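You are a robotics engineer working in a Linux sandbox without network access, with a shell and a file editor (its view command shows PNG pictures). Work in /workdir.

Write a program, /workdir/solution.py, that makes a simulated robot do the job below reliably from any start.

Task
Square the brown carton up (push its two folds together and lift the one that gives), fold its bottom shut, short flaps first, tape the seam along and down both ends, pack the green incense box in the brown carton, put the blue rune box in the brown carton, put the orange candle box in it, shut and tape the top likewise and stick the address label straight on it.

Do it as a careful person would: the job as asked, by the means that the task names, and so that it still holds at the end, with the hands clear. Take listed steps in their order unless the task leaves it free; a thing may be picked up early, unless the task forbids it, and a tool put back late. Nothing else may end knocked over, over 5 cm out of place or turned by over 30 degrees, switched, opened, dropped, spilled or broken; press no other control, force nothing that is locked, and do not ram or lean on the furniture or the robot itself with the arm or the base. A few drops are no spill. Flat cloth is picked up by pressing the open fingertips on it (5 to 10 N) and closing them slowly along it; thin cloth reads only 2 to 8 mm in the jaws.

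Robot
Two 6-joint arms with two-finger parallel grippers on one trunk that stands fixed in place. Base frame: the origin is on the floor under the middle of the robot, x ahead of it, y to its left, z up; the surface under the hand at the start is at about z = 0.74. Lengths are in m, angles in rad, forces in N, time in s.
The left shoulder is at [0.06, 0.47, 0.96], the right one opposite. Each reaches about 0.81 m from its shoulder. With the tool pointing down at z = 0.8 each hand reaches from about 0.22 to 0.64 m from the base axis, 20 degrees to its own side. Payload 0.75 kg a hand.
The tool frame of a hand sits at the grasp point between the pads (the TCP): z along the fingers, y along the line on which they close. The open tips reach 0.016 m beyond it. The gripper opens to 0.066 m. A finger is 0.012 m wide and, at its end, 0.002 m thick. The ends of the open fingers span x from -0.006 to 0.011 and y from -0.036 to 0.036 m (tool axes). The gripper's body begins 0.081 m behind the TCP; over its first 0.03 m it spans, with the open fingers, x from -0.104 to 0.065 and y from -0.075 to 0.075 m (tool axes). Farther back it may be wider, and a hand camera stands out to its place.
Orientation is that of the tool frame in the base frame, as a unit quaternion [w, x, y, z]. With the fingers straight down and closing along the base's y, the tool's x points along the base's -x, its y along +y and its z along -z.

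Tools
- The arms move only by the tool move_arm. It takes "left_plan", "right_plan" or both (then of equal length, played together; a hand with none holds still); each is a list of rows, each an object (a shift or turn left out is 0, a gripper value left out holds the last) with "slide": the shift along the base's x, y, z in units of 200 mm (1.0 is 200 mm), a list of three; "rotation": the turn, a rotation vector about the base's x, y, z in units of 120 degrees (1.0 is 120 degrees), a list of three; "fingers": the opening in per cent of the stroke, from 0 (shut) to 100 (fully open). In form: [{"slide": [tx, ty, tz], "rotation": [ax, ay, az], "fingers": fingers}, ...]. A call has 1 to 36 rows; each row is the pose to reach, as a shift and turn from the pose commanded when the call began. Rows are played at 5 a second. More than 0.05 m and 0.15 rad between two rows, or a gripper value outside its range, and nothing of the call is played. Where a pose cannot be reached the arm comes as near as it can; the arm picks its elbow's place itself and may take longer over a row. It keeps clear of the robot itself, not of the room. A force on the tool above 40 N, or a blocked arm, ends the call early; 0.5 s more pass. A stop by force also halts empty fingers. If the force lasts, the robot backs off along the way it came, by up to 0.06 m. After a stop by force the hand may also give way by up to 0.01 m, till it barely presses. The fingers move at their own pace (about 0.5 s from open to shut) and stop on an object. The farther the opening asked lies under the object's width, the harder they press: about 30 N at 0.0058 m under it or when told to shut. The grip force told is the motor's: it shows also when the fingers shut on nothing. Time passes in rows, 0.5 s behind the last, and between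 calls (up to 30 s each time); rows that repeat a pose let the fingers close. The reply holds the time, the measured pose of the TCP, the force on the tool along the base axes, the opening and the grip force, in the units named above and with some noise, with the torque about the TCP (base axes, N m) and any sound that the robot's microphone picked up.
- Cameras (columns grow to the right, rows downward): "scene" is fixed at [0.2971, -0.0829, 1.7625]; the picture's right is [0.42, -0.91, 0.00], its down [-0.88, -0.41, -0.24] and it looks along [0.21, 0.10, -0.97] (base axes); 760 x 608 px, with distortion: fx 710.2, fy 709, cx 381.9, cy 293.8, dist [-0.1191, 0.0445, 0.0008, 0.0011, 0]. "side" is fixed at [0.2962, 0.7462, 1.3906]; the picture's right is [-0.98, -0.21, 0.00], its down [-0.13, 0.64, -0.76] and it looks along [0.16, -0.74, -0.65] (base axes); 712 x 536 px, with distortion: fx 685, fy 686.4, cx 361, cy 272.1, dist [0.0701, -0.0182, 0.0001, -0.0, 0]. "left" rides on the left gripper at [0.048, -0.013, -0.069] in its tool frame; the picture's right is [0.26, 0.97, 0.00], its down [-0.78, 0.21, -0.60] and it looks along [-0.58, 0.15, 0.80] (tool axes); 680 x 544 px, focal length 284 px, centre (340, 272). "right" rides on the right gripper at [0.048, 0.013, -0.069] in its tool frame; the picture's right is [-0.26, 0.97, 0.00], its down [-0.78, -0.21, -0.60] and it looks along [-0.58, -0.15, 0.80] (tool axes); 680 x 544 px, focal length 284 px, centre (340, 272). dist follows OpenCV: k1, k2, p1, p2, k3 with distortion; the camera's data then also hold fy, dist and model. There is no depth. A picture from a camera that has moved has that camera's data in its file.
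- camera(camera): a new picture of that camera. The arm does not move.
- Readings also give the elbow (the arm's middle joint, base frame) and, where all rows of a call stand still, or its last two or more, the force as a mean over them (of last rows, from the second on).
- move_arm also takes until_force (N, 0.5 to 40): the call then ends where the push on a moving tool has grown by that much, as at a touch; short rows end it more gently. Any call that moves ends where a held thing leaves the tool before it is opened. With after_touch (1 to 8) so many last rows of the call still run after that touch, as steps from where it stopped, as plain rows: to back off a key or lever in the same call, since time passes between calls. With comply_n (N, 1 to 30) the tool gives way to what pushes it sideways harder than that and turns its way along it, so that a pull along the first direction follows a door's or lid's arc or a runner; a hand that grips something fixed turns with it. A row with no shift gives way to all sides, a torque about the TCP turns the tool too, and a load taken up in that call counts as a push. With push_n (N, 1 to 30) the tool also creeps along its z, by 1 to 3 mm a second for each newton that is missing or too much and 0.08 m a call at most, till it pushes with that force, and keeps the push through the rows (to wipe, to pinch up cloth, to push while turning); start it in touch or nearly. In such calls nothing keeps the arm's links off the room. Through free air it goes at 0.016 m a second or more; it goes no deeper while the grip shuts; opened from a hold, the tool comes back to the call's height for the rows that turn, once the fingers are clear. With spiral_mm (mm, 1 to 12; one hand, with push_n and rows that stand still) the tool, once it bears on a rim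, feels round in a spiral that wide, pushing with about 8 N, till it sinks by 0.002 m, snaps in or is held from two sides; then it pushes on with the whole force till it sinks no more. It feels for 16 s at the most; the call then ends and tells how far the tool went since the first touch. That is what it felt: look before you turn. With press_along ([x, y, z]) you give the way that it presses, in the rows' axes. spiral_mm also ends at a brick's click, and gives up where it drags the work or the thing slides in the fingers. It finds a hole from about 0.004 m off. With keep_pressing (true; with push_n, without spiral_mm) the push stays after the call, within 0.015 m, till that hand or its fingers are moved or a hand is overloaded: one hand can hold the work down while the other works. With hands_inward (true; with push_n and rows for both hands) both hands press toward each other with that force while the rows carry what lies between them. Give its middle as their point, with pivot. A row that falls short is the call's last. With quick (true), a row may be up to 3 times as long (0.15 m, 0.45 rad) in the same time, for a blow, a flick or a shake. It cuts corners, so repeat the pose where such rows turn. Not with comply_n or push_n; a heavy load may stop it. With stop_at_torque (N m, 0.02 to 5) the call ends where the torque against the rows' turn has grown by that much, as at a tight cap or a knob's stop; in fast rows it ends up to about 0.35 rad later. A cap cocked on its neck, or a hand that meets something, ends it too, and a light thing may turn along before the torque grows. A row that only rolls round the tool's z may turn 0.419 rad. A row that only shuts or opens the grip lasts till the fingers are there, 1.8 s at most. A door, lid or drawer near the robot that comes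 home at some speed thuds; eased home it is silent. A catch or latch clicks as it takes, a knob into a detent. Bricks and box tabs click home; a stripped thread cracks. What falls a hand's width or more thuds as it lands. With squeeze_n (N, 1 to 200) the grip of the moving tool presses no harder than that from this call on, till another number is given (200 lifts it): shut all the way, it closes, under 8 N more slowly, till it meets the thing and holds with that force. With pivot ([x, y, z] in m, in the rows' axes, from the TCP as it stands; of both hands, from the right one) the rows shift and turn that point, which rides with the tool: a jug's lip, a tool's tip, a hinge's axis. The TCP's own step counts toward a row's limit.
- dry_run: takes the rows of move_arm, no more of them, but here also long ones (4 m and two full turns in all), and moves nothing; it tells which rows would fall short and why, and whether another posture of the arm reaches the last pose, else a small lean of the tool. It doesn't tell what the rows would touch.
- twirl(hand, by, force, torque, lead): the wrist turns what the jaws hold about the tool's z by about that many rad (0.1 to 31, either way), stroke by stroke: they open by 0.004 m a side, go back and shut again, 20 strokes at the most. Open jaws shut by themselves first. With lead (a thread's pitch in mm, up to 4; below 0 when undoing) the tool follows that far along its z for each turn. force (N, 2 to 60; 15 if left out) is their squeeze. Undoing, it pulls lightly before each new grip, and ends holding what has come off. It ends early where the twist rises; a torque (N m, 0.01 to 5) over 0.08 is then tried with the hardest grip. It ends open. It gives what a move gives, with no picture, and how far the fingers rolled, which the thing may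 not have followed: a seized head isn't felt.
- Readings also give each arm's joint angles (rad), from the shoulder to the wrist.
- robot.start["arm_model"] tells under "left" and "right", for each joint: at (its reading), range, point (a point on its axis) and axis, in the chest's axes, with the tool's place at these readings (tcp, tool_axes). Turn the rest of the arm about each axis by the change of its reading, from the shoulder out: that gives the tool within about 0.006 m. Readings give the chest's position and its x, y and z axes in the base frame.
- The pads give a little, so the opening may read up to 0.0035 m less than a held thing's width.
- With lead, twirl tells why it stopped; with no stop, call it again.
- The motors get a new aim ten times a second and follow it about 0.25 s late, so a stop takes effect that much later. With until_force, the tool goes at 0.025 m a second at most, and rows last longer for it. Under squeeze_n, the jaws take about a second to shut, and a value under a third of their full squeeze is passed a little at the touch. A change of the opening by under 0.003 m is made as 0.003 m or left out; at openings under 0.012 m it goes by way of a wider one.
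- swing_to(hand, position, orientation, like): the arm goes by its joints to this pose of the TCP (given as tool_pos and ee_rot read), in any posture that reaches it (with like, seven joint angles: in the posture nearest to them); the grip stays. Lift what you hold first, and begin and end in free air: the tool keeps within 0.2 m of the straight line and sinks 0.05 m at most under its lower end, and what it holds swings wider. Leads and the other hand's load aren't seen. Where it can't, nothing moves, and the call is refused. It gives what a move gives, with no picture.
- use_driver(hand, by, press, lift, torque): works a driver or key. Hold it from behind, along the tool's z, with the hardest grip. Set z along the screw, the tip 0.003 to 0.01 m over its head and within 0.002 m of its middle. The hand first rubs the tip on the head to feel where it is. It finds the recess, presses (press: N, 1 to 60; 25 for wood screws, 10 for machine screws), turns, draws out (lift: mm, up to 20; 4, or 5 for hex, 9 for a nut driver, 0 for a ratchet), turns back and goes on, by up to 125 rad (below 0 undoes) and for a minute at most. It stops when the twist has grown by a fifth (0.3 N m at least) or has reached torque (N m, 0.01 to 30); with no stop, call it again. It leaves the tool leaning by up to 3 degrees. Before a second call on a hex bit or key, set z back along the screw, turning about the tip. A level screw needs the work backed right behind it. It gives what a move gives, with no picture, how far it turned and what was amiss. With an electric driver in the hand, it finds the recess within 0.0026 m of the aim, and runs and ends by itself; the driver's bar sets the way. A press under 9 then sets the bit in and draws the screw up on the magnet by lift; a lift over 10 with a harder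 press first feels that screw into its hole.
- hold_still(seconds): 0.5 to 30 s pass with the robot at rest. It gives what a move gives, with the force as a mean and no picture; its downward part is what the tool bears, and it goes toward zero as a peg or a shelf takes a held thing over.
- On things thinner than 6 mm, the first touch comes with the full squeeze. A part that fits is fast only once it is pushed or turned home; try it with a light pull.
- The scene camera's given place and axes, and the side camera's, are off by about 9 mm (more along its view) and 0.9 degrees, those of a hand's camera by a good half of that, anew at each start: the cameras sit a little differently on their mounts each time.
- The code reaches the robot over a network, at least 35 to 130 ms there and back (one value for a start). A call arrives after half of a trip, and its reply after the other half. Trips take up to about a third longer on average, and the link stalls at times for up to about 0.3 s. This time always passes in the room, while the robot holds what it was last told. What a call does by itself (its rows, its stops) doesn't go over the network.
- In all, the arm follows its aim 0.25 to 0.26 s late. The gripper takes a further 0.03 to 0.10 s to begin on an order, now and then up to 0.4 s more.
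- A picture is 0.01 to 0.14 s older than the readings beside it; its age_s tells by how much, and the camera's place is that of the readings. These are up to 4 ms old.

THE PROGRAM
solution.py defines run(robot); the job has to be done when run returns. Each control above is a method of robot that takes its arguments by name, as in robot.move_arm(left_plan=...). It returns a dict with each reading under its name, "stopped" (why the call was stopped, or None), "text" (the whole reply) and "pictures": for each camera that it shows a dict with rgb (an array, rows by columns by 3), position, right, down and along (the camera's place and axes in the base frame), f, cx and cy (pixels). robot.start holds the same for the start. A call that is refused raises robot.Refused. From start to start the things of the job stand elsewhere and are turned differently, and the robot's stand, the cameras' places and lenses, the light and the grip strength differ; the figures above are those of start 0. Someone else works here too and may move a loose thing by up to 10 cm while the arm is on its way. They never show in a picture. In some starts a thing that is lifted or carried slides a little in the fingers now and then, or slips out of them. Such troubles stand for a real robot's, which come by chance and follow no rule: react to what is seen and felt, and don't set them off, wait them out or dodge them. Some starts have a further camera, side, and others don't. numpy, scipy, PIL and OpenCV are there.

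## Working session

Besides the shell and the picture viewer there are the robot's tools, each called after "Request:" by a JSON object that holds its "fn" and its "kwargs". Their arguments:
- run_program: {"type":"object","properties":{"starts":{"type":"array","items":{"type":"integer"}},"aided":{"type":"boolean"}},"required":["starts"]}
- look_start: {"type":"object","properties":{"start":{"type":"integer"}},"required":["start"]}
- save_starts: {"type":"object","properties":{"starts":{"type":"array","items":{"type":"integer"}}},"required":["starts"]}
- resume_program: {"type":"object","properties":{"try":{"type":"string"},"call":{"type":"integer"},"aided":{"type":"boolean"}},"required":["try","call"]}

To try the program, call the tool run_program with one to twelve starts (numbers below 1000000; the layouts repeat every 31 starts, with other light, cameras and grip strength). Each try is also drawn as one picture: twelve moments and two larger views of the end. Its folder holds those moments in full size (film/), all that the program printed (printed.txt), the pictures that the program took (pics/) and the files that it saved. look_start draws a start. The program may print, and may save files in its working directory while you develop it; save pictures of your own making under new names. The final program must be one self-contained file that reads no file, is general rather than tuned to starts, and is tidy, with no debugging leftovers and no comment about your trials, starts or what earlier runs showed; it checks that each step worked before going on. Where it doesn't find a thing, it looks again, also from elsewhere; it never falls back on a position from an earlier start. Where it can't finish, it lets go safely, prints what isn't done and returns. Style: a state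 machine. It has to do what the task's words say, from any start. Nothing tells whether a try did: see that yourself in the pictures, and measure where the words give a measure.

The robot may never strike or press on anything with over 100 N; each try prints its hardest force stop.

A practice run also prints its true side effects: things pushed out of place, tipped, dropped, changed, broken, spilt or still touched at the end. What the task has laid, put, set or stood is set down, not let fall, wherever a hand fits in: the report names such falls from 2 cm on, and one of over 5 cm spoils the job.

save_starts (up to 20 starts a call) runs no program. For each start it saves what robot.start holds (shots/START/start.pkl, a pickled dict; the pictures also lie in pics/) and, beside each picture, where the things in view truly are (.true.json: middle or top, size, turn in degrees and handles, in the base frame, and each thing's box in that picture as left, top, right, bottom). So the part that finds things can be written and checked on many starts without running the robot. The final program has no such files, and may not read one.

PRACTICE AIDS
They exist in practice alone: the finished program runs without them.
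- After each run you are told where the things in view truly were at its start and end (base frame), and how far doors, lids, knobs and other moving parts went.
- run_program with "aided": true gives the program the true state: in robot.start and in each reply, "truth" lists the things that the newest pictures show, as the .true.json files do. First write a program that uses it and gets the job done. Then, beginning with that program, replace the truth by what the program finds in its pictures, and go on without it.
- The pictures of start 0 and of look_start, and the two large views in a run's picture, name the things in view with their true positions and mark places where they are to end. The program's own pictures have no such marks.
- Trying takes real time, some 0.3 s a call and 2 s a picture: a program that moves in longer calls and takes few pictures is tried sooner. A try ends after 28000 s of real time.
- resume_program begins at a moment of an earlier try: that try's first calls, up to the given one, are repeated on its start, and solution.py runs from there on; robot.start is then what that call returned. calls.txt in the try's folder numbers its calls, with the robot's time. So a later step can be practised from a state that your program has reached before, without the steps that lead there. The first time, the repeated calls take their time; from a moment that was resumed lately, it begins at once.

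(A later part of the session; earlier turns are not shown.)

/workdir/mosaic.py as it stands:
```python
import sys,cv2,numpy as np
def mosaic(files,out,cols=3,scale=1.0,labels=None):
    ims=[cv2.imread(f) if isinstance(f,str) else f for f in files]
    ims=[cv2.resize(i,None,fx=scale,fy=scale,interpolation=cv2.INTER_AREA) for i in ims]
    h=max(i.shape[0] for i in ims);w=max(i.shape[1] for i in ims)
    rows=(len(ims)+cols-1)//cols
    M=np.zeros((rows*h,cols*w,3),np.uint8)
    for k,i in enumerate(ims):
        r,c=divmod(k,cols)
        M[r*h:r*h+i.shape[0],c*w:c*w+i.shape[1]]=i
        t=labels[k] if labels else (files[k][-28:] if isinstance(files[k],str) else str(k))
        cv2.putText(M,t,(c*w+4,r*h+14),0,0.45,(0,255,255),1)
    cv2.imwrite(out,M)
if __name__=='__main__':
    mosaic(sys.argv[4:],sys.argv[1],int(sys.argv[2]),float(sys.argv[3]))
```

Request:
{"fn": "run_program", "kwargs": {"starts": [357,358,359,360,361,362,363,372], "aided": false}}

```text
start 357: the program ran to its end; ended at 1319 s after 766 calls; force stops 0; side effects: none; picture: runs/147_start357/film.png
truly, at the start (base frame, m): brown carton middle [0.365, 0.135, 0.742], turned -90.0 degrees; green incense box middle [0.34, 0.31, 0.762], turned 7.0 degrees; brown carton inside top [0.32, 0.135, 0.818], turned -90.0 degrees; blue rune box middle [0.558, -0.458, 0.765], turned 77.0 degrees; orange candle box middle [0.456, -0.46, 0.774], turned 88.0 degrees; address label middle [0.332, 0.445, 0.824], turned 4.0 degrees; brown carton left wall middle [0.365, 0.17, 0.748], turned to 2.0 degrees (shut 90.0, open 0.0); brown carton left bottom flap middle [0.28, 0.17, 0.748], turned to 0.0 degrees (shut 90.0, open 0.0); brown carton back wall middle [0.365, -0.015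, 0.751], turned to 178.0 degrees (shut 90.0, open 0.0); brown carton left top flap middle [0.45, 0.17, 0.748], turned to 0.0 degrees (shut 90.0, open 0.0); brown carton back bottom flap middle [0.276, -0.015, 0.751], turned to 0.0 degrees (shut 90.0, open 0.0); brown carton front bottom flap middle [0.276, 0.135, 0.742], turned to 0.0 degrees (shut 90.0, open 0.0); brown carton front top flap middle [0.454, 0.135, 0.742], turned to 0.0 degrees (shut 90.0, open 0.0); brown carton back top flap middle [0.454, -0.015, 0.751], turned to 0.0 degrees (shut 90.0, open 0.0); red tape gun middle [0.457, -0.313, 0.778], turned -178.0 degrees; order board middle [0.334, 0.41, 0.744], turned 4.0 degrees
truly, at the end (base frame, m): brown carton middle [0.535, -0.042, 0.792], turned -55.0 degrees; green incense box middle [0.441, -0.122, 0.76], turned -56.0 degrees; blue rune box middle [0.514, -0.107, 0.763], turned 124.0 degrees; orange candle box middle [0.466, -0.034, 0.772], turned 124.0 degrees; address label middle [0.449, -0.097, 0.845], turned -145.0 degrees; brown carton back wall middle [0.408, -0.129, 0.792], turned to 90.3 degrees (shut 90.0, open 0.0); brown carton back top flap middle [0.44, -0.108, 0.843], turned to 90.2 degrees (shut 90.0, open 0.0); order board middle [0.334, 0.41, 0.744], turned 4.0 degrees; brown carton left top flap middle [0.43, -0.025, 0.839], turned to 89.9 degrees (shut 90.0, open 0.0); red tape gun middle [0.469, -0.311, 0.778], turned -177.0 degrees; label feeder middle [0.33, 0.471, 0.786], turned 4.0 degrees; brown carton right top flap middle [0.513, -0.146, 0.839], turned to 89.9 degrees (shut 90.0, open 0.0); brown carton left wall middle [0.408, 0.007, 0.792], turned to 89.7 degrees (shut 90.0, open 0.0); brown carton back bottom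 flap middle [0.44, -0.108, 0.742], turned to 90.0 degrees (shut 90.0, open 0.0); brown carton front top flap middle [0.503, -0.063, 0.843], turned to 90.2 degrees (shut 90.0, open 0.0); tape gun board middle [0.448, -0.373, 0.744], turned 82.0 degrees
truly, parts that move: brown carton left wall turns from 90 (shut) to 0 (open) degrees: 2 at the start, 2 to 109.7 on the way, 89.7 at the end; brown carton left bottom flap turns from 90 (shut) to 0 (open) degrees: 0 at the start, -21.1 to 92.6 on the way, 89.7 at the end; brown carton back wall turns from 90 (shut) to 0 (open) degrees: 178 at the start, 70.3 to 178 on the way, 90.3 at the end; brown carton left top flap turns from 90 (shut) to 0 (open) degrees: 0 at the start, -42.6 to 92.2 on the way, 89.9 at the end; brown carton back bottom flap turns from 90 (shut) to 0 (open) degrees: 0 at the start, 0 to 90.3 on the way, 90 at the end; brown carton front bottom flap turns from 90 (shut) to 0 (open) degrees: 0 at the start, 0 to 90.3 on the way, 90 at the end; brown carton front top flap turns from 90 (shut) to 0 (open) degrees: 0 at the start, -37.2 to 90.3 on the way, 90.2 at the end; brown carton back top flap turns from 90 (shut) to 0 (open) degrees: 0 at the start, -41.7 to 90.3 on the way, 90.2 at the end
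Trouble as I tried to square the carton: the carton has stayed flat
The job is done.

start 358: the program ran to its end; ended at 1267 s after 711 calls; force stops 0; side effects: none; picture: runs/147_start358/film.png
truly, at the start (base frame, m): brown carton middle [0.432, -0.016, 0.742], turned -112.0 degrees; green incense box middle [0.358, 0.227, 0.762], turned -2.0 degrees; brown carton inside top [0.39, 0.001, 0.818], turned -112.0 degrees; blue rune box middle [0.353, -0.384, 0.765], turned -87.0 degrees; orange candle box middle [0.45, -0.356, 0.774], turned -76.0 degrees; address label middle [0.371, 0.361, 0.824], turned -5.0 degrees; brown carton back bottom flap middle [0.293, -0.121, 0.751], turned to 0.0 degrees (shut 90.0, open 0.0); brown carton back wall middle [0.375, -0.155, 0.751], turned to 178.0 degrees (shut 90.0, open 0.0); brown carton left bottom flap middle [0.366, 0.049, 0.748], turned to 0.0 degrees (shut 90.0, open 0.0); brown carton front bottom flap middle [0.349, 0.018, 0.742], turned to 0.0 degrees (shut 90.0, open 0.0); brown carton back top flap middle [0.458, -0.188, 0.751], turned to 0.0 degrees (shut 90.0, open 0.0); brown carton left wall middle [0.445, 0.017, 0.748], turned to 2.0 degrees (shut 90.0, open 0.0); order board middle [0.368, 0.326, 0.744], turned -5.0 degrees; label feeder middle [0.374, 0.387, 0.786], turned -5.0 degrees; brown carton front top flap middle [0.514, -0.049, 0.742], turned to 0.0 degrees (shut 90.0, open 0.0); brown carton left top flap middle [0.524, -0.015, 0.748], turned to 0.0 degrees (shut 90.0, open 0.0)
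truly, at the end (base frame, m): brown carton middle [0.54, -0.042, 0.792], turned -56.0 degrees; green incense box middle [0.443, -0.118, 0.76], turned -58.0 degrees; brown carton inside top [0.476, -0.084, 0.748], turned -56.0 degrees; blue rune box middle [0.519, -0.111, 0.763], turned -56.0 degrees; orange candle box middle [0.469, -0.038, 0.772], turned -58.0 degrees; address label middle [0.453, -0.1, 0.845], turned -145.0 degrees; brown carton back wall middle [0.412, -0.127, 0.792], turned to 90.1 degrees (shut 90.0, open 0.0); brown carton back top flap middle [0.444, -0.106, 0.843], turned to 90.2 degrees (shut 90.0, open 0.0); label feeder middle [0.374, 0.387, 0.786], turned -5.0 degrees; order board middle [0.368, 0.326, 0.744], turned -5.0 degrees; brown carton left top flap middle [0.435, -0.023, 0.839], turned to 89.8 degrees (shut 90.0, open 0.0); brown carton right top flap middle [0.517, -0.146, 0.839], turned to 89.8 degrees (shut 90.0, open 0.0); brown carton left wall middle [0.414, 0.008, 0.792], turned to 89.9 degrees (shut 90.0, open 0.0); brown carton back bottom flap middle [0.444, -0.106, 0.742], turned to 90.0 degrees (shut 90.0, open 0.0); brown carton front top flap middle [0.508, -0.063, 0.843], turned to 90.2 degrees (shut 90.0, open 0.0); brown carton left bottom flap middle [0.435, -0.023, 0.745], turned to 89.7 degrees (shut 90.0, open 0.0)
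truly, parts that move: brown carton back bottom flap turns from 90 (shut) to 0 (open) degrees: 0 at the start, -1.5 to 90.3 on the way, 90 at the end; brown carton back wall turns from 90 (shut) to 0 (open) degrees: 178 at the start, 70.9 to 178 on the way, 90.1 at the end; brown carton left bottom flap turns from 90 (shut) to 0 (open) degrees: 0 at the start, -22 to 92.4 on the way, 89.7 at the end; brown carton front bottom flap turns from 90 (shut) to 0 (open) degrees: 0 at the start, 0 to 90.3 on the way, 90 at the end; brown carton back top flap turns from 90 (shut) to 0 (open) degrees: 0 at the start, -39.6 to 90.3 on the way, 90.2 at the end; brown carton left wall turns from 90 (shut) to 0 (open) degrees: 2 at the start, 2 to 109.1 on the way, 89.9 at the end; brown carton front top flap turns from 90 (shut) to 0 (open) degrees: 0 at the start, -39 to 90.3 on the way, 90.2 at the end; brown carton left top flap turns from 90 (shut) to 0 (open) degrees: 0 at the start, -42.9 to 97 on the way, 89.8 at the end
Trouble as I tried to press the long flaps in: the carton is not as expected
The job is done.

start 359: the program ran to its end; ended at 1512 s after 813 calls; force stops 0; side effects: none; picture: runs/147_start359/film.png
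truly, at the start (base frame, m): brown carton middle [0.411, 0.024, 0.742], turned -72.0 degrees; green incense box middle [0.354, 0.32, 0.762], turned -92.0 degrees; brown carton inside top [0.368, 0.01, 0.818], turned -72.0 degrees; blue rune box middle [0.39, -0.326, 0.765], turned -87.0 degrees; orange candle box middle [0.487, -0.297, 0.774], turned -76.0 degrees; address label middle [0.489, 0.308, 0.824], turned -95.0 degrees; brown carton left bottom flap middle [0.319, 0.031, 0.748], turned to 0.0 degrees (shut 90.0, open 0.0); brown carton left wall middle [0.4, 0.058, 0.748], turned to 2.0 degrees (shut 90.0, open 0.0); brown carton back bottom flap middle [0.373, -0.146, 0.751], turned to 0.0 degrees (shut 90.0, open 0.0); brown carton front bottom flap middle [0.326, -0.003, 0.742], turned to 0.0 degrees (shut 90.0, open 0.0); label feeder middle [0.515, 0.306, 0.786], turned -95.0 degrees; brown carton left top flap middle [0.48, 0.084, 0.748], turned to 0.0 degrees (shut 90.0, open 0.0); order board middle [0.454, 0.311, 0.744], turned -95.0 degrees; brown carton back wall middle [0.457, -0.118, 0.751], turned to 178.0 degrees (shut 90.0, open 0.0); brown carton front top flap middle [0.495, 0.052, 0.742], turned to 0.0 degrees (shut 90.0, open 0.0); brown carton back top flap middle [0.542, -0.091, 0.751], turned to 0.0 degrees (shut 90.0, open 0.0)
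truly, at the end (base frame, m): brown carton middle [0.538, -0.05, 0.792], turned -58.0 degrees; green incense box middle [0.433, -0.114, 0.76], turned 119.0 degrees; brown carton inside top [0.473, -0.091, 0.748], turned -58.0 degrees; blue rune box middle [0.515, -0.114, 0.763], turned -58.0 degrees; orange candle box middle [0.466, -0.039, 0.772], turned 32.0 degrees; address label middle [0.494, -0.075, 0.845], turned -148.0 degrees; brown carton back wall middle [0.408, -0.132, 0.792], turned to 90.3 degrees (shut 90.0, open 0.0); brown carton back top flap middle [0.44, -0.112, 0.843], turned to 89.9 degrees (shut 90.0, open 0.0); brown carton left top flap middle [0.434, -0.029, 0.839], turned to 89.9 degrees (shut 90.0, open 0.0); brown carton right top flap middle [0.512, -0.153, 0.839], turned to 89.9 degrees (shut 90.0, open 0.0); brown carton left wall middle [0.413, 0.004, 0.792], turned to 89.7 degrees (shut 90.0, open 0.0); order board middle [0.454, 0.311, 0.744], turned -95.0 degrees; brown carton back bottom flap middle [0.44, -0.112, 0.742], turned to 90.0 degrees (shut 90.0, open 0.0); brown carton front top flap middle [0.506, -0.07, 0.843], turned to 90.2 degrees (shut 90.0, open 0.0); label feeder middle [0.515, 0.306, 0.786], turned -95.0 degrees; brown carton right wall middle [0.533, -0.186, 0.792], turned to 89.7 degrees (shut 90.0, open 0.0)
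truly, parts that move: brown carton left bottom flap turns from 90 (shut) to 0 (open) degrees: 0 at the start, -21.5 to 90 on the way, 89.7 at the end; brown carton left wall turns from 90 (shut) to 0 (open) degrees: 2 at the start, 2 to 109.8 on the way, 89.7 at the end; brown carton back bottom flap turns from 90 (shut) to 0 (open) degrees: 0 at the start, -0.6 to 90.3 on the way, 90 at the end; brown carton front bottom flap turns from 90 (shut) to 0 (open) degrees: 0 at the start, 0 to 90.3 on the way, 90 at the end; brown carton left top flap turns from 90 (shut) to 0 (open) degrees: 0 at the start, -42.1 to 94.2 on the way, 89.9 at the end; brown carton back wall turns from 90 (shut) to 0 (open) degrees: 178 at the start, 70.2 to 178 on the way, 90.3 at the end; brown carton front top flap turns from 90 (shut) to 0 (open) degrees: 0 at the start, -36.4 to 90.3 on the way, 90.2 at the end; brown carton back top flap turns from 90 (shut) to 0 (open) degrees: 0 at the start, -39.1 to 90.3 on the way, 89.9 at the end
Trouble as I tried to square the carton: the carton has stayed flat
Trouble as I tried to square the carton: the carton has stayed flat
Trouble as I tried to pick a box up: the green incense box is not where it was
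The job is done.

start 360: the program ran to its end; ended at 1302 s after 734 calls; force stops 0; side effects: none; picture: runs/147_start360/film.png
truly, at the start (base frame, m): brown carton middle [0.504, 0.05, 0.742], turned -91.0 degrees; green incense box middle [0.657, 0.283, 0.762], turned 75.0 degrees; brown carton inside top [0.459, 0.05, 0.818], turned -91.0 degrees; blue rune box middle [0.435, -0.33, 0.765], turned -93.0 degrees; orange candle box middle [0.534, -0.312, 0.774], turned -82.0 degrees; address label middle [0.529, 0.326, 0.824], turned 72.0 degrees; brown carton left bottom flap middle [0.419, 0.086, 0.748], turned to 0.0 degrees (shut 90.0, open 0.0); label feeder middle [0.504, 0.334, 0.786], turned 72.0 degrees; brown carton front bottom flap middle [0.415, 0.05, 0.742], turned to 0.0 degrees (shut 90.0, open 0.0); brown carton left wall middle [0.504, 0.085, 0.748], turned to 2.0 degrees (shut 90.0, open 0.0); brown carton back bottom flap middle [0.413, -0.099, 0.751], turned to 0.0 degrees (shut 90.0, open 0.0); order board middle [0.562, 0.315, 0.744], turned 72.0 degrees; brown carton right bottom flap middle [0.417, -0.135, 0.744], turned to -0.0 degrees (shut 90.0, open 0.0); brown carton left top flap middle [0.589, 0.084, 0.748], turned to 0.0 degrees (shut 90.0, open 0.0); brown carton front top flap middle [0.592, 0.049, 0.742], turned to 0.0 degrees (shut 90.0, open 0.0); brown carton back wall middle [0.502, -0.1, 0.751], turned to 178.0 degrees (shut 90.0, open 0.0)
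truly, at the end (base frame, m): brown carton middle [0.454, -0.005, 0.792], turned -16.0 degrees; green incense box middle [0.422, -0.12, 0.76], turned 163.0 degrees; brown carton inside top [0.433, -0.078, 0.748], turned -16.0 degrees; blue rune box middle [0.484, -0.071, 0.763], turned -16.0 degrees; orange candle box middle [0.392, -0.045, 0.772], turned 72.0 degrees; address label middle [0.434, -0.063, 0.846], turned -110.0 degrees; brown carton left top flap middle [0.362, -0.058, 0.839], turned to 89.9 degrees (shut 90.0, open 0.0); brown carton back top flap middle [0.422, -0.116, 0.843], turned to 90.0 degrees (shut 90.0, open 0.0); brown carton left wall middle [0.325, -0.048, 0.792], turned to 89.9 degrees (shut 90.0, open 0.0); brown carton back wall middle [0.411, -0.152, 0.792], turned to 90.1 degrees (shut 90.0, open 0.0); brown carton front top flap middle [0.443, -0.041, 0.843], turned to 90.2 degrees (shut 90.0, open 0.0); brown carton left bottom flap middle [0.362, -0.058, 0.745], turned to 89.7 degrees (shut 90.0, open 0.0); brown carton back bottom flap middle [0.422, -0.116, 0.742], turned to 90.0 degrees (shut 90.0, open 0.0); brown carton right top flap middle [0.503, -0.099, 0.839], turned to 89.9 degrees (shut 90.0, open 0.0); label feeder middle [0.504, 0.334, 0.786], turned 72.0 degrees; brown carton front bottom flap middle [0.443, -0.041, 0.742], turned to 90.0 degrees (shut 90.0, open 0.0)
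truly, parts that move: brown carton left bottom flap turns from 90 (shut) to 0 (open) degrees: 0 at the start, -21.3 to 92.2 on the way, 89.7 at the end; brown carton front bottom flap turns from 90 (shut) to 0 (open) degrees: 0 at the start, -0.7 to 90.3 on the way, 90 at the end; brown carton left wall turns from 90 (shut) to 0 (open) degrees: 2 at the start, 2 to 109.3 on the way, 89.9 at the end; brown carton back bottom flap turns from 90 (shut) to 0 (open) degrees: 0 at the start, 0 to 90.3 on the way, 90 at the end; brown carton right bottom flap turns from 90 (shut) to 0 (open) degrees: -0 at the start, -23.1 to 100.8 on the way, 89.7 at the end; brown carton left top flap turns from 90 (shut) to 0 (open) degrees: 0 at the start, -42 to 96.1 on the way, 89.9 at the end; brown carton front top flap turns from 90 (shut) to 0 (open) degrees: 0 at the start, -38.4 to 90.3 on the way, 90.2 at the end; brown carton back wall turns from 90 (shut) to 0 (open) degrees: 178 at the start, 70.7 to 178 on the way, 90.1 at the end
The job is done.

start 361: the program ran to its end; ended at 1398 s after 780 calls; force stops 0; side effects: none; picture: runs/147_start361/film.png
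truly, at the start (base frame, m): brown carton middle [0.415, 0.035, 0.742], turned -90.0 degrees; green incense box middle [0.351, 0.301, 0.762], turned -81.0 degrees; brown carton inside top [0.37, 0.035, 0.818], turned -90.0 degrees; blue rune box middle [0.526, -0.352, 0.765], turned -166.0 degrees; orange candle box middle [0.572, -0.442, 0.774], turned -155.0 degrees; address label middle [0.485, 0.315, 0.824], turned -84.0 degrees; brown carton left bottom flap middle [0.33, 0.07, 0.748], turned to 0.0 degrees (shut 90.0, open 0.0); brown carton left wall middle [0.415, 0.07, 0.748], turned to 2.0 degrees (shut 90.0, open 0.0); label feeder middle [0.511, 0.317, 0.786], turned -84.0 degrees; order board middle [0.45, 0.311, 0.744], turned -84.0 degrees; brown carton front bottom flap middle [0.326, 0.035, 0.742], turned to 0.0 degrees (shut 90.0, open 0.0); brown carton left top flap middle [0.5, 0.07, 0.748], turned to 0.0 degrees (shut 90.0, open 0.0); brown carton back bottom flap middle [0.326, -0.115, 0.751], turned to 0.0 degrees (shut 90.0, open 0.0); brown carton back wall middle [0.415, -0.115, 0.751], turned to 178.0 degrees (shut 90.0, open 0.0); brown carton front top flap middle [0.504, 0.035, 0.742], turned to 0.0 degrees (shut 90.0, open 0.0); brown carton back top flap middle [0.504, -0.115, 0.751], turned to 0.0 degrees (shut 90.0, open 0.0)
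truly, at the end (base frame, m): brown carton middle [0.54, -0.045, 0.792], turned -57.0 degrees; brown carton inside top [0.476, -0.087, 0.748], turned -57.0 degrees; blue rune box middle [0.514, -0.109, 0.763], turned -57.0 degrees; orange candle box middle [0.471, -0.039, 0.772], turned -59.0 degrees; address label middle [0.491, -0.068, 0.845], turned -146.0 degrees; brown carton back wall middle [0.412, -0.13, 0.792], turned to 90.2 degrees (shut 90.0, open 0.0); brown carton back top flap middle [0.444, -0.109, 0.843], turned to 89.9 degrees (shut 90.0, open 0.0); brown carton left top flap middle [0.435, -0.026, 0.839], turned to 89.9 degrees (shut 90.0, open 0.0); brown carton right top flap middle [0.516, -0.149, 0.839], turned to 89.9 degrees (shut 90.0, open 0.0); brown carton left wall middle [0.414, 0.006, 0.792], turned to 89.8 degrees (shut 90.0, open 0.0); order board middle [0.45, 0.311, 0.744], turned -84.0 degrees; brown carton back bottom flap middle [0.444, -0.109, 0.742], turned to 90.0 degrees (shut 90.0, open 0.0); brown carton front top flap middle [0.508, -0.066, 0.843], turned to 90.2 degrees (shut 90.0, open 0.0); label feeder middle [0.511, 0.317, 0.786], turned -84.0 degrees; brown carton right wall middle [0.538, -0.18, 0.792], turned to 89.8 degrees (shut 90.0, open 0.0); brown carton left bottom flap middle [0.435, -0.026, 0.745], turned to 89.7 degrees (shut 90.0, open 0.0)
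truly, parts that move: brown carton left bottom flap turns from 90 (shut) to 0 (open) degrees: 0 at the start, -21.9 to 92.6 on the way, 89.7 at the end; brown carton left wall turns from 90 (shut) to 0 (open) degrees: 2 at the start, 2 to 109.5 on the way, 89.8 at the end; brown carton front bottom flap turns from 90 (shut) to 0 (open) degrees: 0 at the start, -1 to 90.3 on the way, 90 at the end; brown carton left top flap turns from 90 (shut) to 0 (open) degrees: 0 at the start, -41.7 to 96.1 on the way, 89.9 at the end; brown carton back bottom flap turns from 90 (shut) to 0 (open) degrees: 0 at the start, -0.7 to 90.3 on the way, 90 at the end; brown carton back wall turns from 90 (shut) to 0 (open) degrees: 178 at the start, 70.5 to 178 on the way, 90.2 at the end; brown carton front top flap turns from 90 (shut) to 0 (open) degrees: 0 at the start, -39 to 90.3 on the way, 90.2 at the end; brown carton back top flap turns from 90 (shut) to 0 (open) degrees: 0 at the start, -40.9 to 90.3 on the way, 89.9 at the end
Trouble as I tried to pick a box up: the green incense box is not where it was
The job is done.

start 362: the program ran to its end; ended at 1422 s after 776 calls; force stops 0; side effects: none; picture: runs/147_start362/film.png
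truly, at the start (base frame, m): brown carton middle [0.459, -0.001, 0.742], turned -104.0 degrees; green incense box middle [0.598, 0.285, 0.762], turned 91.0 degrees; brown carton inside top [0.416, 0.009, 0.818], turned -104.0 degrees; blue rune box middle [0.38, -0.369, 0.765], turned -92.0 degrees; orange candle box middle [0.479, -0.35, 0.774], turned -81.0 degrees; address label middle [0.463, 0.29, 0.824], turned 88.0 degrees; brown carton back wall middle [0.423, -0.147, 0.751], turned to 178.0 degrees (shut 90.0, open 0.0); brown carton back bottom flap middle [0.337, -0.125, 0.751], turned to 0.0 degrees (shut 90.0, open 0.0); brown carton back top flap middle [0.509, -0.168, 0.751], turned to 0.0 degrees (shut 90.0, open 0.0); brown carton left bottom flap middle [0.385, 0.053, 0.748], turned to 0.0 degrees (shut 90.0, open 0.0); brown carton front bottom flap middle [0.373, 0.02, 0.742], turned to 0.0 degrees (shut 90.0, open 0.0); brown carton left wall middle [0.468, 0.033, 0.748], turned to 2.0 degrees (shut 90.0, open 0.0); brown carton front top flap middle [0.545, -0.023, 0.742], turned to 0.0 degrees (shut 90.0, open 0.0); label feeder middle [0.437, 0.291, 0.786], turned 88.0 degrees; tape gun board middle [0.503, -0.434, 0.744], turned -87.0 degrees; brown carton left top flap middle [0.55, 0.012, 0.748], turned to 0.0 degrees (shut 90.0, open 0.0)
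truly, at the end (base frame, m): brown carton middle [0.525, 0.042, 0.792], turned -58.0 degrees; green incense box middle [0.426, -0.02, 0.76], turned 123.0 degrees; brown carton inside top [0.46, 0.002, 0.748], turned -58.0 degrees; blue rune box middle [0.499, -0.025, 0.763], turned -56.0 degrees; orange candle box middle [0.452, 0.053, 0.772], turned -59.0 degrees; address label middle [0.441, -0.009, 0.845], turned -146.0 degrees; brown carton left wall middle [0.401, 0.096, 0.792], turned to 89.9 degrees (shut 90.0, open 0.0); brown carton left top flap middle [0.421, 0.064, 0.839], turned to 89.9 degrees (shut 90.0, open 0.0); label feeder middle [0.437, 0.291, 0.786], turned 87.0 degrees; brown carton back wall middle [0.394, -0.039, 0.792], turned to 90.1 degrees (shut 90.0, open 0.0); brown carton back top flap middle [0.427, -0.019, 0.843], turned to 90.1 degrees (shut 90.0, open 0.0); brown carton right top flap middle [0.499, -0.061, 0.839], turned to 89.9 degrees (shut 90.0, open 0.0); brown carton left bottom flap middle [0.421, 0.064, 0.745], turned to 89.7 degrees (shut 90.0, open 0.0); brown carton front top flap middle [0.492, 0.022, 0.843], turned to 90.2 degrees (shut 90.0, open 0.0); brown carton back bottom flap middle [0.427, -0.019, 0.742], turned to 90.0 degrees (shut 90.0, open 0.0); brown carton right wall middle [0.519, -0.094, 0.792], turned to 89.9 degrees (shut 90.0, open 0.0)
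truly, parts that move: brown carton back wall turns from 90 (shut) to 0 (open) degrees: 178 at the start, 70.2 to 178 on the way, 90.1 at the end; brown carton back bottom flap turns from 90 (shut) to 0 (open) degrees: 0 at the start, -1.5 to 90.3 on the way, 90 at the end; brown carton back top flap turns from 90 (shut) to 0 (open) degrees: 0 at the start, -42.2 to 90.3 on the way, 90.1 at the end; brown carton left bottom flap turns from 90 (shut) to 0 (open) degrees: 0 at the start, -20.8 to 98.1 on the way, 89.7 at the end; brown carton front bottom flap turns from 90 (shut) to 0 (open) degrees: 0 at the start, -1.5 to 90.3 on the way, 90 at the end; brown carton left wall turns from 90 (shut) to 0 (open) degrees: 2 at the start, 2 to 109.8 on the way, 89.9 at the end; brown carton front top flap turns from 90 (shut) to 0 (open) degrees: 0 at the start, -35.5 to 90.3 on the way, 90.2 at the end; brown carton left top flap turns from 90 (shut) to 0 (open) degrees: 0 at the start, -42 to 97.1 on the way, 89.9 at the end
Trouble as I tried to fold the long flaps: the left hand has missed its flap
Trouble as I tried to press the long flaps in: the carton is not as expected
The job is done.

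start 363: the program ran to its end; ended at 1324 s after 743 calls; force stops 0; side effects: none; picture: runs/147_start363/film.png
truly, at the start (base frame, m): brown carton middle [0.379, 0.041, 0.742], turned -76.0 degrees; green incense box middle [0.368, 0.354, 0.762], turned -110.0 degrees; brown carton inside top [0.336, 0.03, 0.818], turned -76.0 degrees; blue rune box middle [0.503, -0.303, 0.765], turned 172.0 degrees; orange candle box middle [0.512, -0.404, 0.774], turned -177.0 degrees; address label middle [0.492, 0.302, 0.824], turned -113.0 degrees; brown carton back wall middle [0.415, -0.104, 0.751], turned to 178.0 degrees (shut 90.0, open 0.0); brown carton back bottom flap middle [0.329, -0.126, 0.751], turned to 0.0 degrees (shut 90.0, open 0.0); brown carton left wall middle [0.37, 0.075, 0.748], turned to 2.0 degrees (shut 90.0, open 0.0); brown carton left top flap middle [0.453, 0.096, 0.748], turned to 0.0 degrees (shut 90.0, open 0.0); brown carton back top flap middle [0.501, -0.083, 0.751], turned to 0.0 degrees (shut 90.0, open 0.0); brown carton front top flap middle [0.465, 0.063, 0.742], turned to 0.0 degrees (shut 90.0, open 0.0); brown carton left bottom flap middle [0.288, 0.055, 0.748], turned to 0.0 degrees (shut 90.0, open 0.0); label feeder middle [0.516, 0.292, 0.786], turned -113.0 degrees; brown carton front bottom flap middle [0.293, 0.02, 0.742], turned to 0.0 degrees (shut 90.0, open 0.0); order board middle [0.46, 0.315, 0.744], turned -113.0 degrees
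truly, at the end (base frame, m): brown carton middle [0.534, -0.04, 0.792], turned -56.0 degrees; green incense box middle [0.439, -0.12, 0.76], turned 123.0 degrees; brown carton inside top [0.47, -0.083, 0.748], turned -56.0 degrees; blue rune box middle [0.513, -0.106, 0.763], turned -56.0 degrees; address label middle [0.446, -0.095, 0.845], turned -146.0 degrees; brown carton back top flap middle [0.438, -0.105, 0.843], turned to 90.1 degrees (shut 90.0, open 0.0); brown carton back wall middle [0.406, -0.126, 0.792], turned to 90.1 degrees (shut 90.0, open 0.0); brown carton left top flap middle [0.429, -0.022, 0.839], turned to 89.9 degrees (shut 90.0, open 0.0); red tape gun middle [0.364, -0.415, 0.778], turned -82.0 degrees; brown carton right top flap middle [0.511, -0.144, 0.839], turned to 89.9 degrees (shut 90.0, open 0.0); brown carton left wall middle [0.407, 0.009, 0.792], turned to 89.9 degrees (shut 90.0, open 0.0); brown carton back bottom flap middle [0.438, -0.105, 0.742], turned to 90.0 degrees (shut 90.0, open 0.0); brown carton front top flap middle [0.502, -0.062, 0.843], turned to 90.2 degrees (shut 90.0, open 0.0); order board middle [0.46, 0.315, 0.744], turned -113.0 degrees; tape gun board middle [0.427, -0.419, 0.744], turned 177.0 degrees; brown carton left bottom flap middle [0.429, -0.022, 0.745], turned to 89.7 degrees (shut 90.0, open 0.0)
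truly, parts that move: brown carton back wall turns from 90 (shut) to 0 (open) degrees: 178 at the start, 70.4 to 178 on the way, 90.1 at the end; brown carton back bottom flap turns from 90 (shut) to 0 (open) degrees: 0 at the start, -0.7 to 90.3 on the way, 90 at the end; brown carton left wall turns from 90 (shut) to 0 (open) degrees: 2 at the start, 2 to 109.6 on the way, 89.9 at the end; brown carton left top flap turns from 90 (shut) to 0 (open) degrees: 0 at the start, -41.7 to 99 on the way, 89.9 at the end; brown carton back top flap turns from 90 (shut) to 0 (open) degrees: 0 at the start, -41.2 to 90.3 on the way, 90.1 at the end; brown carton front top flap turns from 90 (shut) to 0 (open) degrees: 0 at the start, -40.6 to 90.3 on the way, 90.2 at the end; brown carton left bottom flap turns from 90 (shut) to 0 (open) degrees: 0 at the start, -22.7 to 91 on the way, 89.7 at the end; brown carton front bottom flap turns from 90 (shut) to 0 (open) degrees: 0 at the start, -1.2 to 90.3 on the way, 90 at the end
Trouble as I tried to pick a box up: the orange candle box is not where it was
The job is done.

start 372: the program ran to its end; ended at 1471 s after 786 calls; force stops 0; side effects: none; picture: runs/147_start372/film.png
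truly, at the start (base frame, m): brown carton middle [0.465, 0.085, 0.742], turned -90.0 degrees; green incense box middle [0.509, 0.244, 0.762], turned 0.0 degrees; brown carton inside top [0.42, 0.085, 0.818], turned -90.0 degrees; blue rune box middle [0.422, -0.314, 0.765], turned -114.0 degrees; orange candle box middle [0.521, -0.332, 0.774], turned -103.0 degrees; address label middle [0.516, 0.379, 0.824], turned -3.0 degrees; brown carton back bottom flap middle [0.376, -0.065, 0.751], turned to 0.0 degrees (shut 90.0, open 0.0); brown carton back wall middle [0.465, -0.065, 0.751], turned to 178.0 degrees (shut 90.0, open 0.0); brown carton left bottom flap middle [0.38, 0.12, 0.748], turned to 0.0 degrees (shut 90.0, open 0.0); brown carton front bottom flap middle [0.376, 0.085, 0.742], turned to 0.0 degrees (shut 90.0, open 0.0); brown carton left wall middle [0.465, 0.12, 0.748], turned to 2.0 degrees (shut 90.0, open 0.0); brown carton back top flap middle [0.554, -0.065, 0.751], turned to 0.0 degrees (shut 90.0, open 0.0); brown carton left top flap middle [0.55, 0.12, 0.748], turned to 0.0 degrees (shut 90.0, open 0.0); brown carton front top flap middle [0.554, 0.085, 0.742], turned to 0.0 degrees (shut 90.0, open 0.0); order board middle [0.514, 0.344, 0.744], turned -3.0 degrees; label feeder middle [0.517, 0.405, 0.786], turned -3.0 degrees
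truly, at the end (base frame, m): brown carton middle [0.538, -0.043, 0.792], turned -56.0 degrees; green incense box middle [0.436, -0.108, 0.76], turned 126.0 degrees; brown carton inside top [0.475, -0.087, 0.748], turned -56.0 degrees; blue rune box middle [0.52, -0.108, 0.763], turned -56.0 degrees; orange candle box middle [0.469, -0.044, 0.772], turned -145.0 degrees; address label middle [0.454, -0.099, 0.845], turned -146.0 degrees; brown carton back wall middle [0.411, -0.13, 0.792], turned to 90.1 degrees (shut 90.0, open 0.0); brown carton back top flap middle [0.443, -0.108, 0.843], turned to 90.1 degrees (shut 90.0, open 0.0); brown carton left top flap middle [0.433, -0.026, 0.839], turned to 89.8 degrees (shut 90.0, open 0.0); brown carton right top flap middle [0.516, -0.147, 0.839], turned to 89.8 degrees (shut 90.0, open 0.0); brown carton left wall middle [0.411, 0.006, 0.792], turned to 89.9 degrees (shut 90.0, open 0.0); brown carton back bottom flap middle [0.443, -0.108, 0.742], turned to 90.0 degrees (shut 90.0, open 0.0); brown carton front top flap middle [0.506, -0.065, 0.843], turned to 90.2 degrees (shut 90.0, open 0.0); brown carton left bottom flap middle [0.433, -0.026, 0.745], turned to 89.7 degrees (shut 90.0, open 0.0); brown carton right wall middle [0.537, -0.179, 0.792], turned to 89.9 degrees (shut 90.0, open 0.0); order board middle [0.514, 0.344, 0.744], turned -3.0 degrees
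truly, parts that move: brown carton back bottom flap turns from 90 (shut) to 0 (open) degrees: 0 at the start, -1 to 90.3 on the way, 90 at the end; brown carton back wall turns from 90 (shut) to 0 (open) degrees: 178 at the start, 71.2 to 178 on the way, 90.1 at the end; brown carton left bottom flap turns from 90 (shut) to 0 (open) degrees: 0 at the start, -22.1 to 90 on the way, 89.7 at the end; brown carton front bottom flap turns from 90 (shut) to 0 (open) degrees: 0 at the start, -1.1 to 90.3 on the way, 90 at the end; brown carton left wall turns from 90 (shut) to 0 (open) degrees: 2 at the start, 2 to 108.8 on the way, 89.9 at the end; brown carton back top flap turns from 90 (shut) to 0 (open) degrees: 0 at the start, -42.1 to 90.3 on the way, 90.1 at the end; brown carton left top flap turns from 90 (shut) to 0 (open) degrees: 0 at the start, -41.7 to 98.1 on the way, 89.8 at the end; brown carton front top flap turns from 90 (shut) to 0 (open) degrees: 0 at the start, -39.8 to 90.3 on the way, 90.2 at the end
Trouble as I tried to put a box into the carton: stopped in row 11 (right hand): the held thing left the tool; the commanded pose is now the measured one
The job is done.
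```

```bash
cd /workdir && export OMP_NUM_THREADS=1 OPENBLAS_NUM_THREADS=1 && python3 ends.py 147 0 4 v/m1.png; python3 ends.py 147 4 8 v/m2.png; cat ends.py
```

```text
"""for each try of a batch: both end walls before the top is taped and at the end, and the top"""
import sys,glob,json,cv2,numpy as np
from mosaic import mosaic
ims,labels=[],[]
for d in sorted(glob.glob(f'runs/{sys.argv[1]}_start*'))[int(sys.argv[2]):int(sys.argv[3])]:
    fs=sorted(glob.glob(d+'/pics/*.png'),key=lambda f:int(f.split('/')[-1].split('_')[0])); num=lambda f:int(f.split('/')[-1].split('_')[0])
    T=[fs[i:i+3] for i in range(len(fs)-2) if [f.split('_')[-1] for f in fs[i:i+3]]==['left.png','right.png','scene.png'] and num(fs[i+1])-num(fs[i])>1 and num(fs[i+2])-num(fs[i+1])==1]
    k=max(i for i in range(1,len(T)) if num(T[i][0])-num(T[i-1][0])>90)
    for f in T[k-2][:2]+T[-1]:
        im=cv2.imread(f); h,w=im.shape[:2]; cam=f.split('_')[-1][:-4]
        if cam=='scene':
            j=json.load(open(f[:-4]+'.json')); p=np.array([0.46,-0.06,0.84])-j['position']; z=p@j['along']; c=(j['cx']+j['f']*(p@j['right'])/z,j['cy']+j['f']*(p@j['down'])/z); r=(140,140)
        else: c=(w/2-(25 if cam=='right' else 0),h/2-135); r=(125,125)
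        x,y=int(max(0,c[0]-r[0])),int(max(0,c[1]-r[1]))
        im=cv2.resize(im[y:y+2*r[1],x:x+2*r[0]],(256,256),interpolation=cv2.INTER_CUBIC)
        im=(255*np.clip(im/np.percentile(im,98),0,1)**0.75).astype('u1')
        ims.append(im); labels.append(d.split('start')[1]+' '+f.split('/')[-1][:-4])
mosaic(ims,sys.argv[4],5,1.0,labels)
```

View /workdir/v/m1.png

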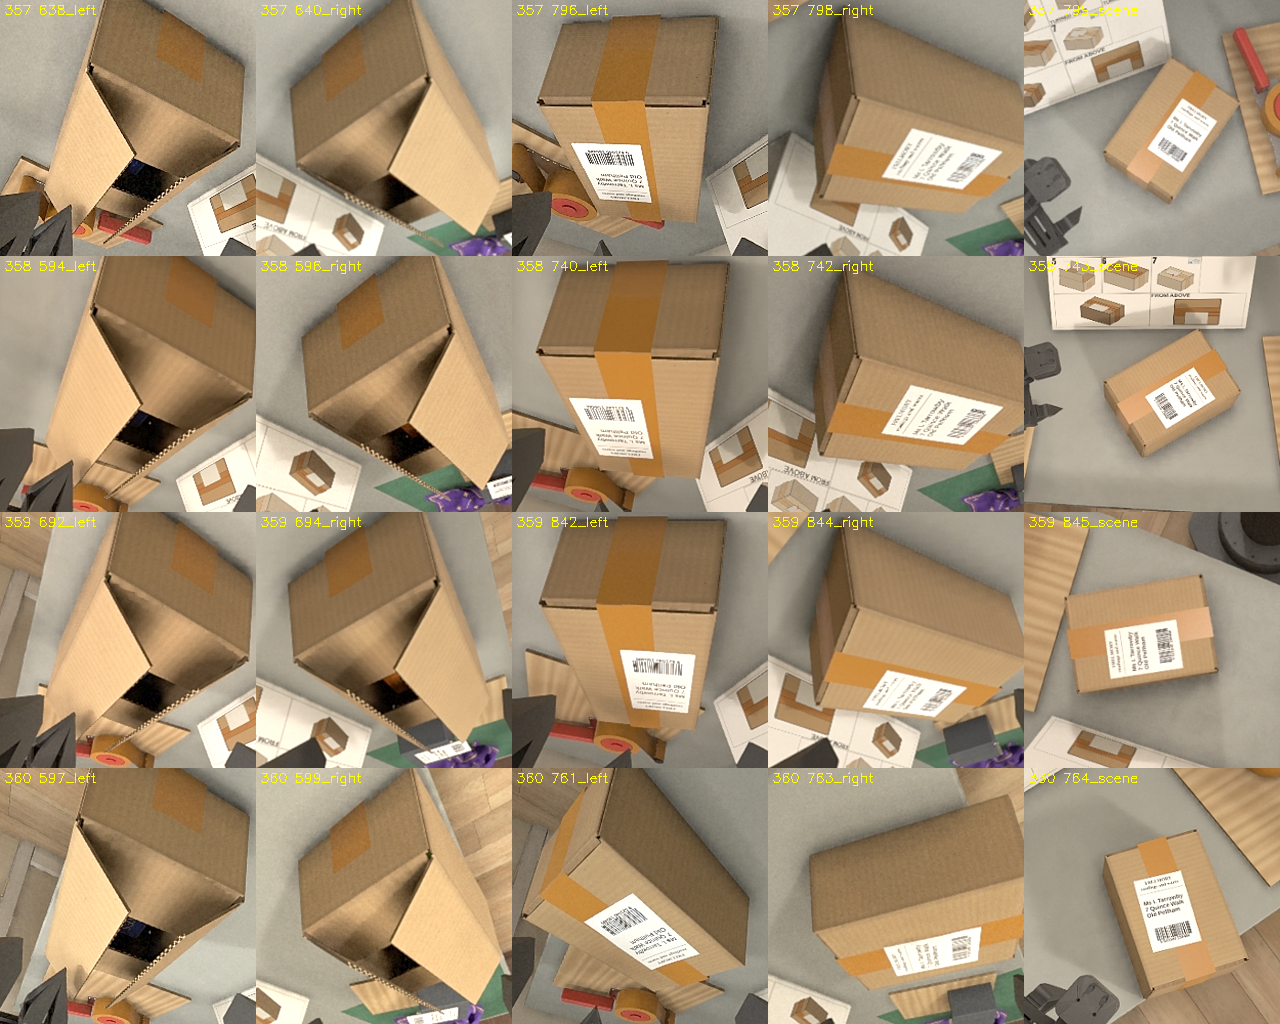

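View /workdir/v/m2.png

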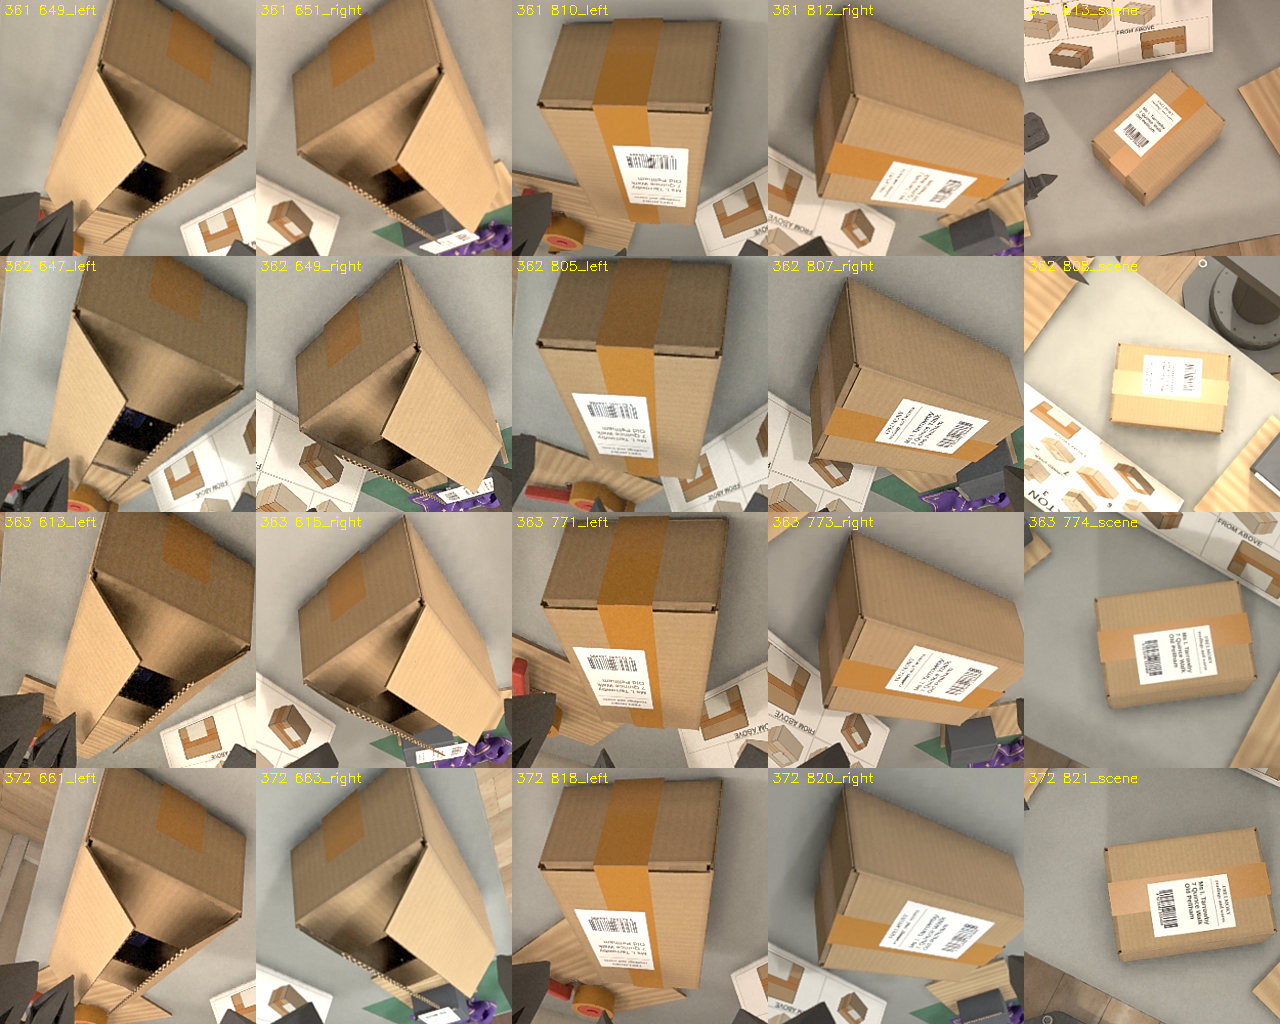

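```bash
cd /workdir && grep -n "left the tool" -B14 -A22 runs/147_start372/calls.txt | cut -c1-220 | head -80; ls runs/147_start372 runs/147_start372/film
```

```text
runs/147_start372:
calls.txt
film
film.png
pics
printed.txt
solution.py

runs/147_start372/film:
00_0s.png
01_168s.png
02_423s.png
03_677s.png
04_822s.png
05_916s.png
06_1002s.png
07_1118s.png
08_1241s.png
09_1343s.png
10_1418s.png
11_1471s.png
```

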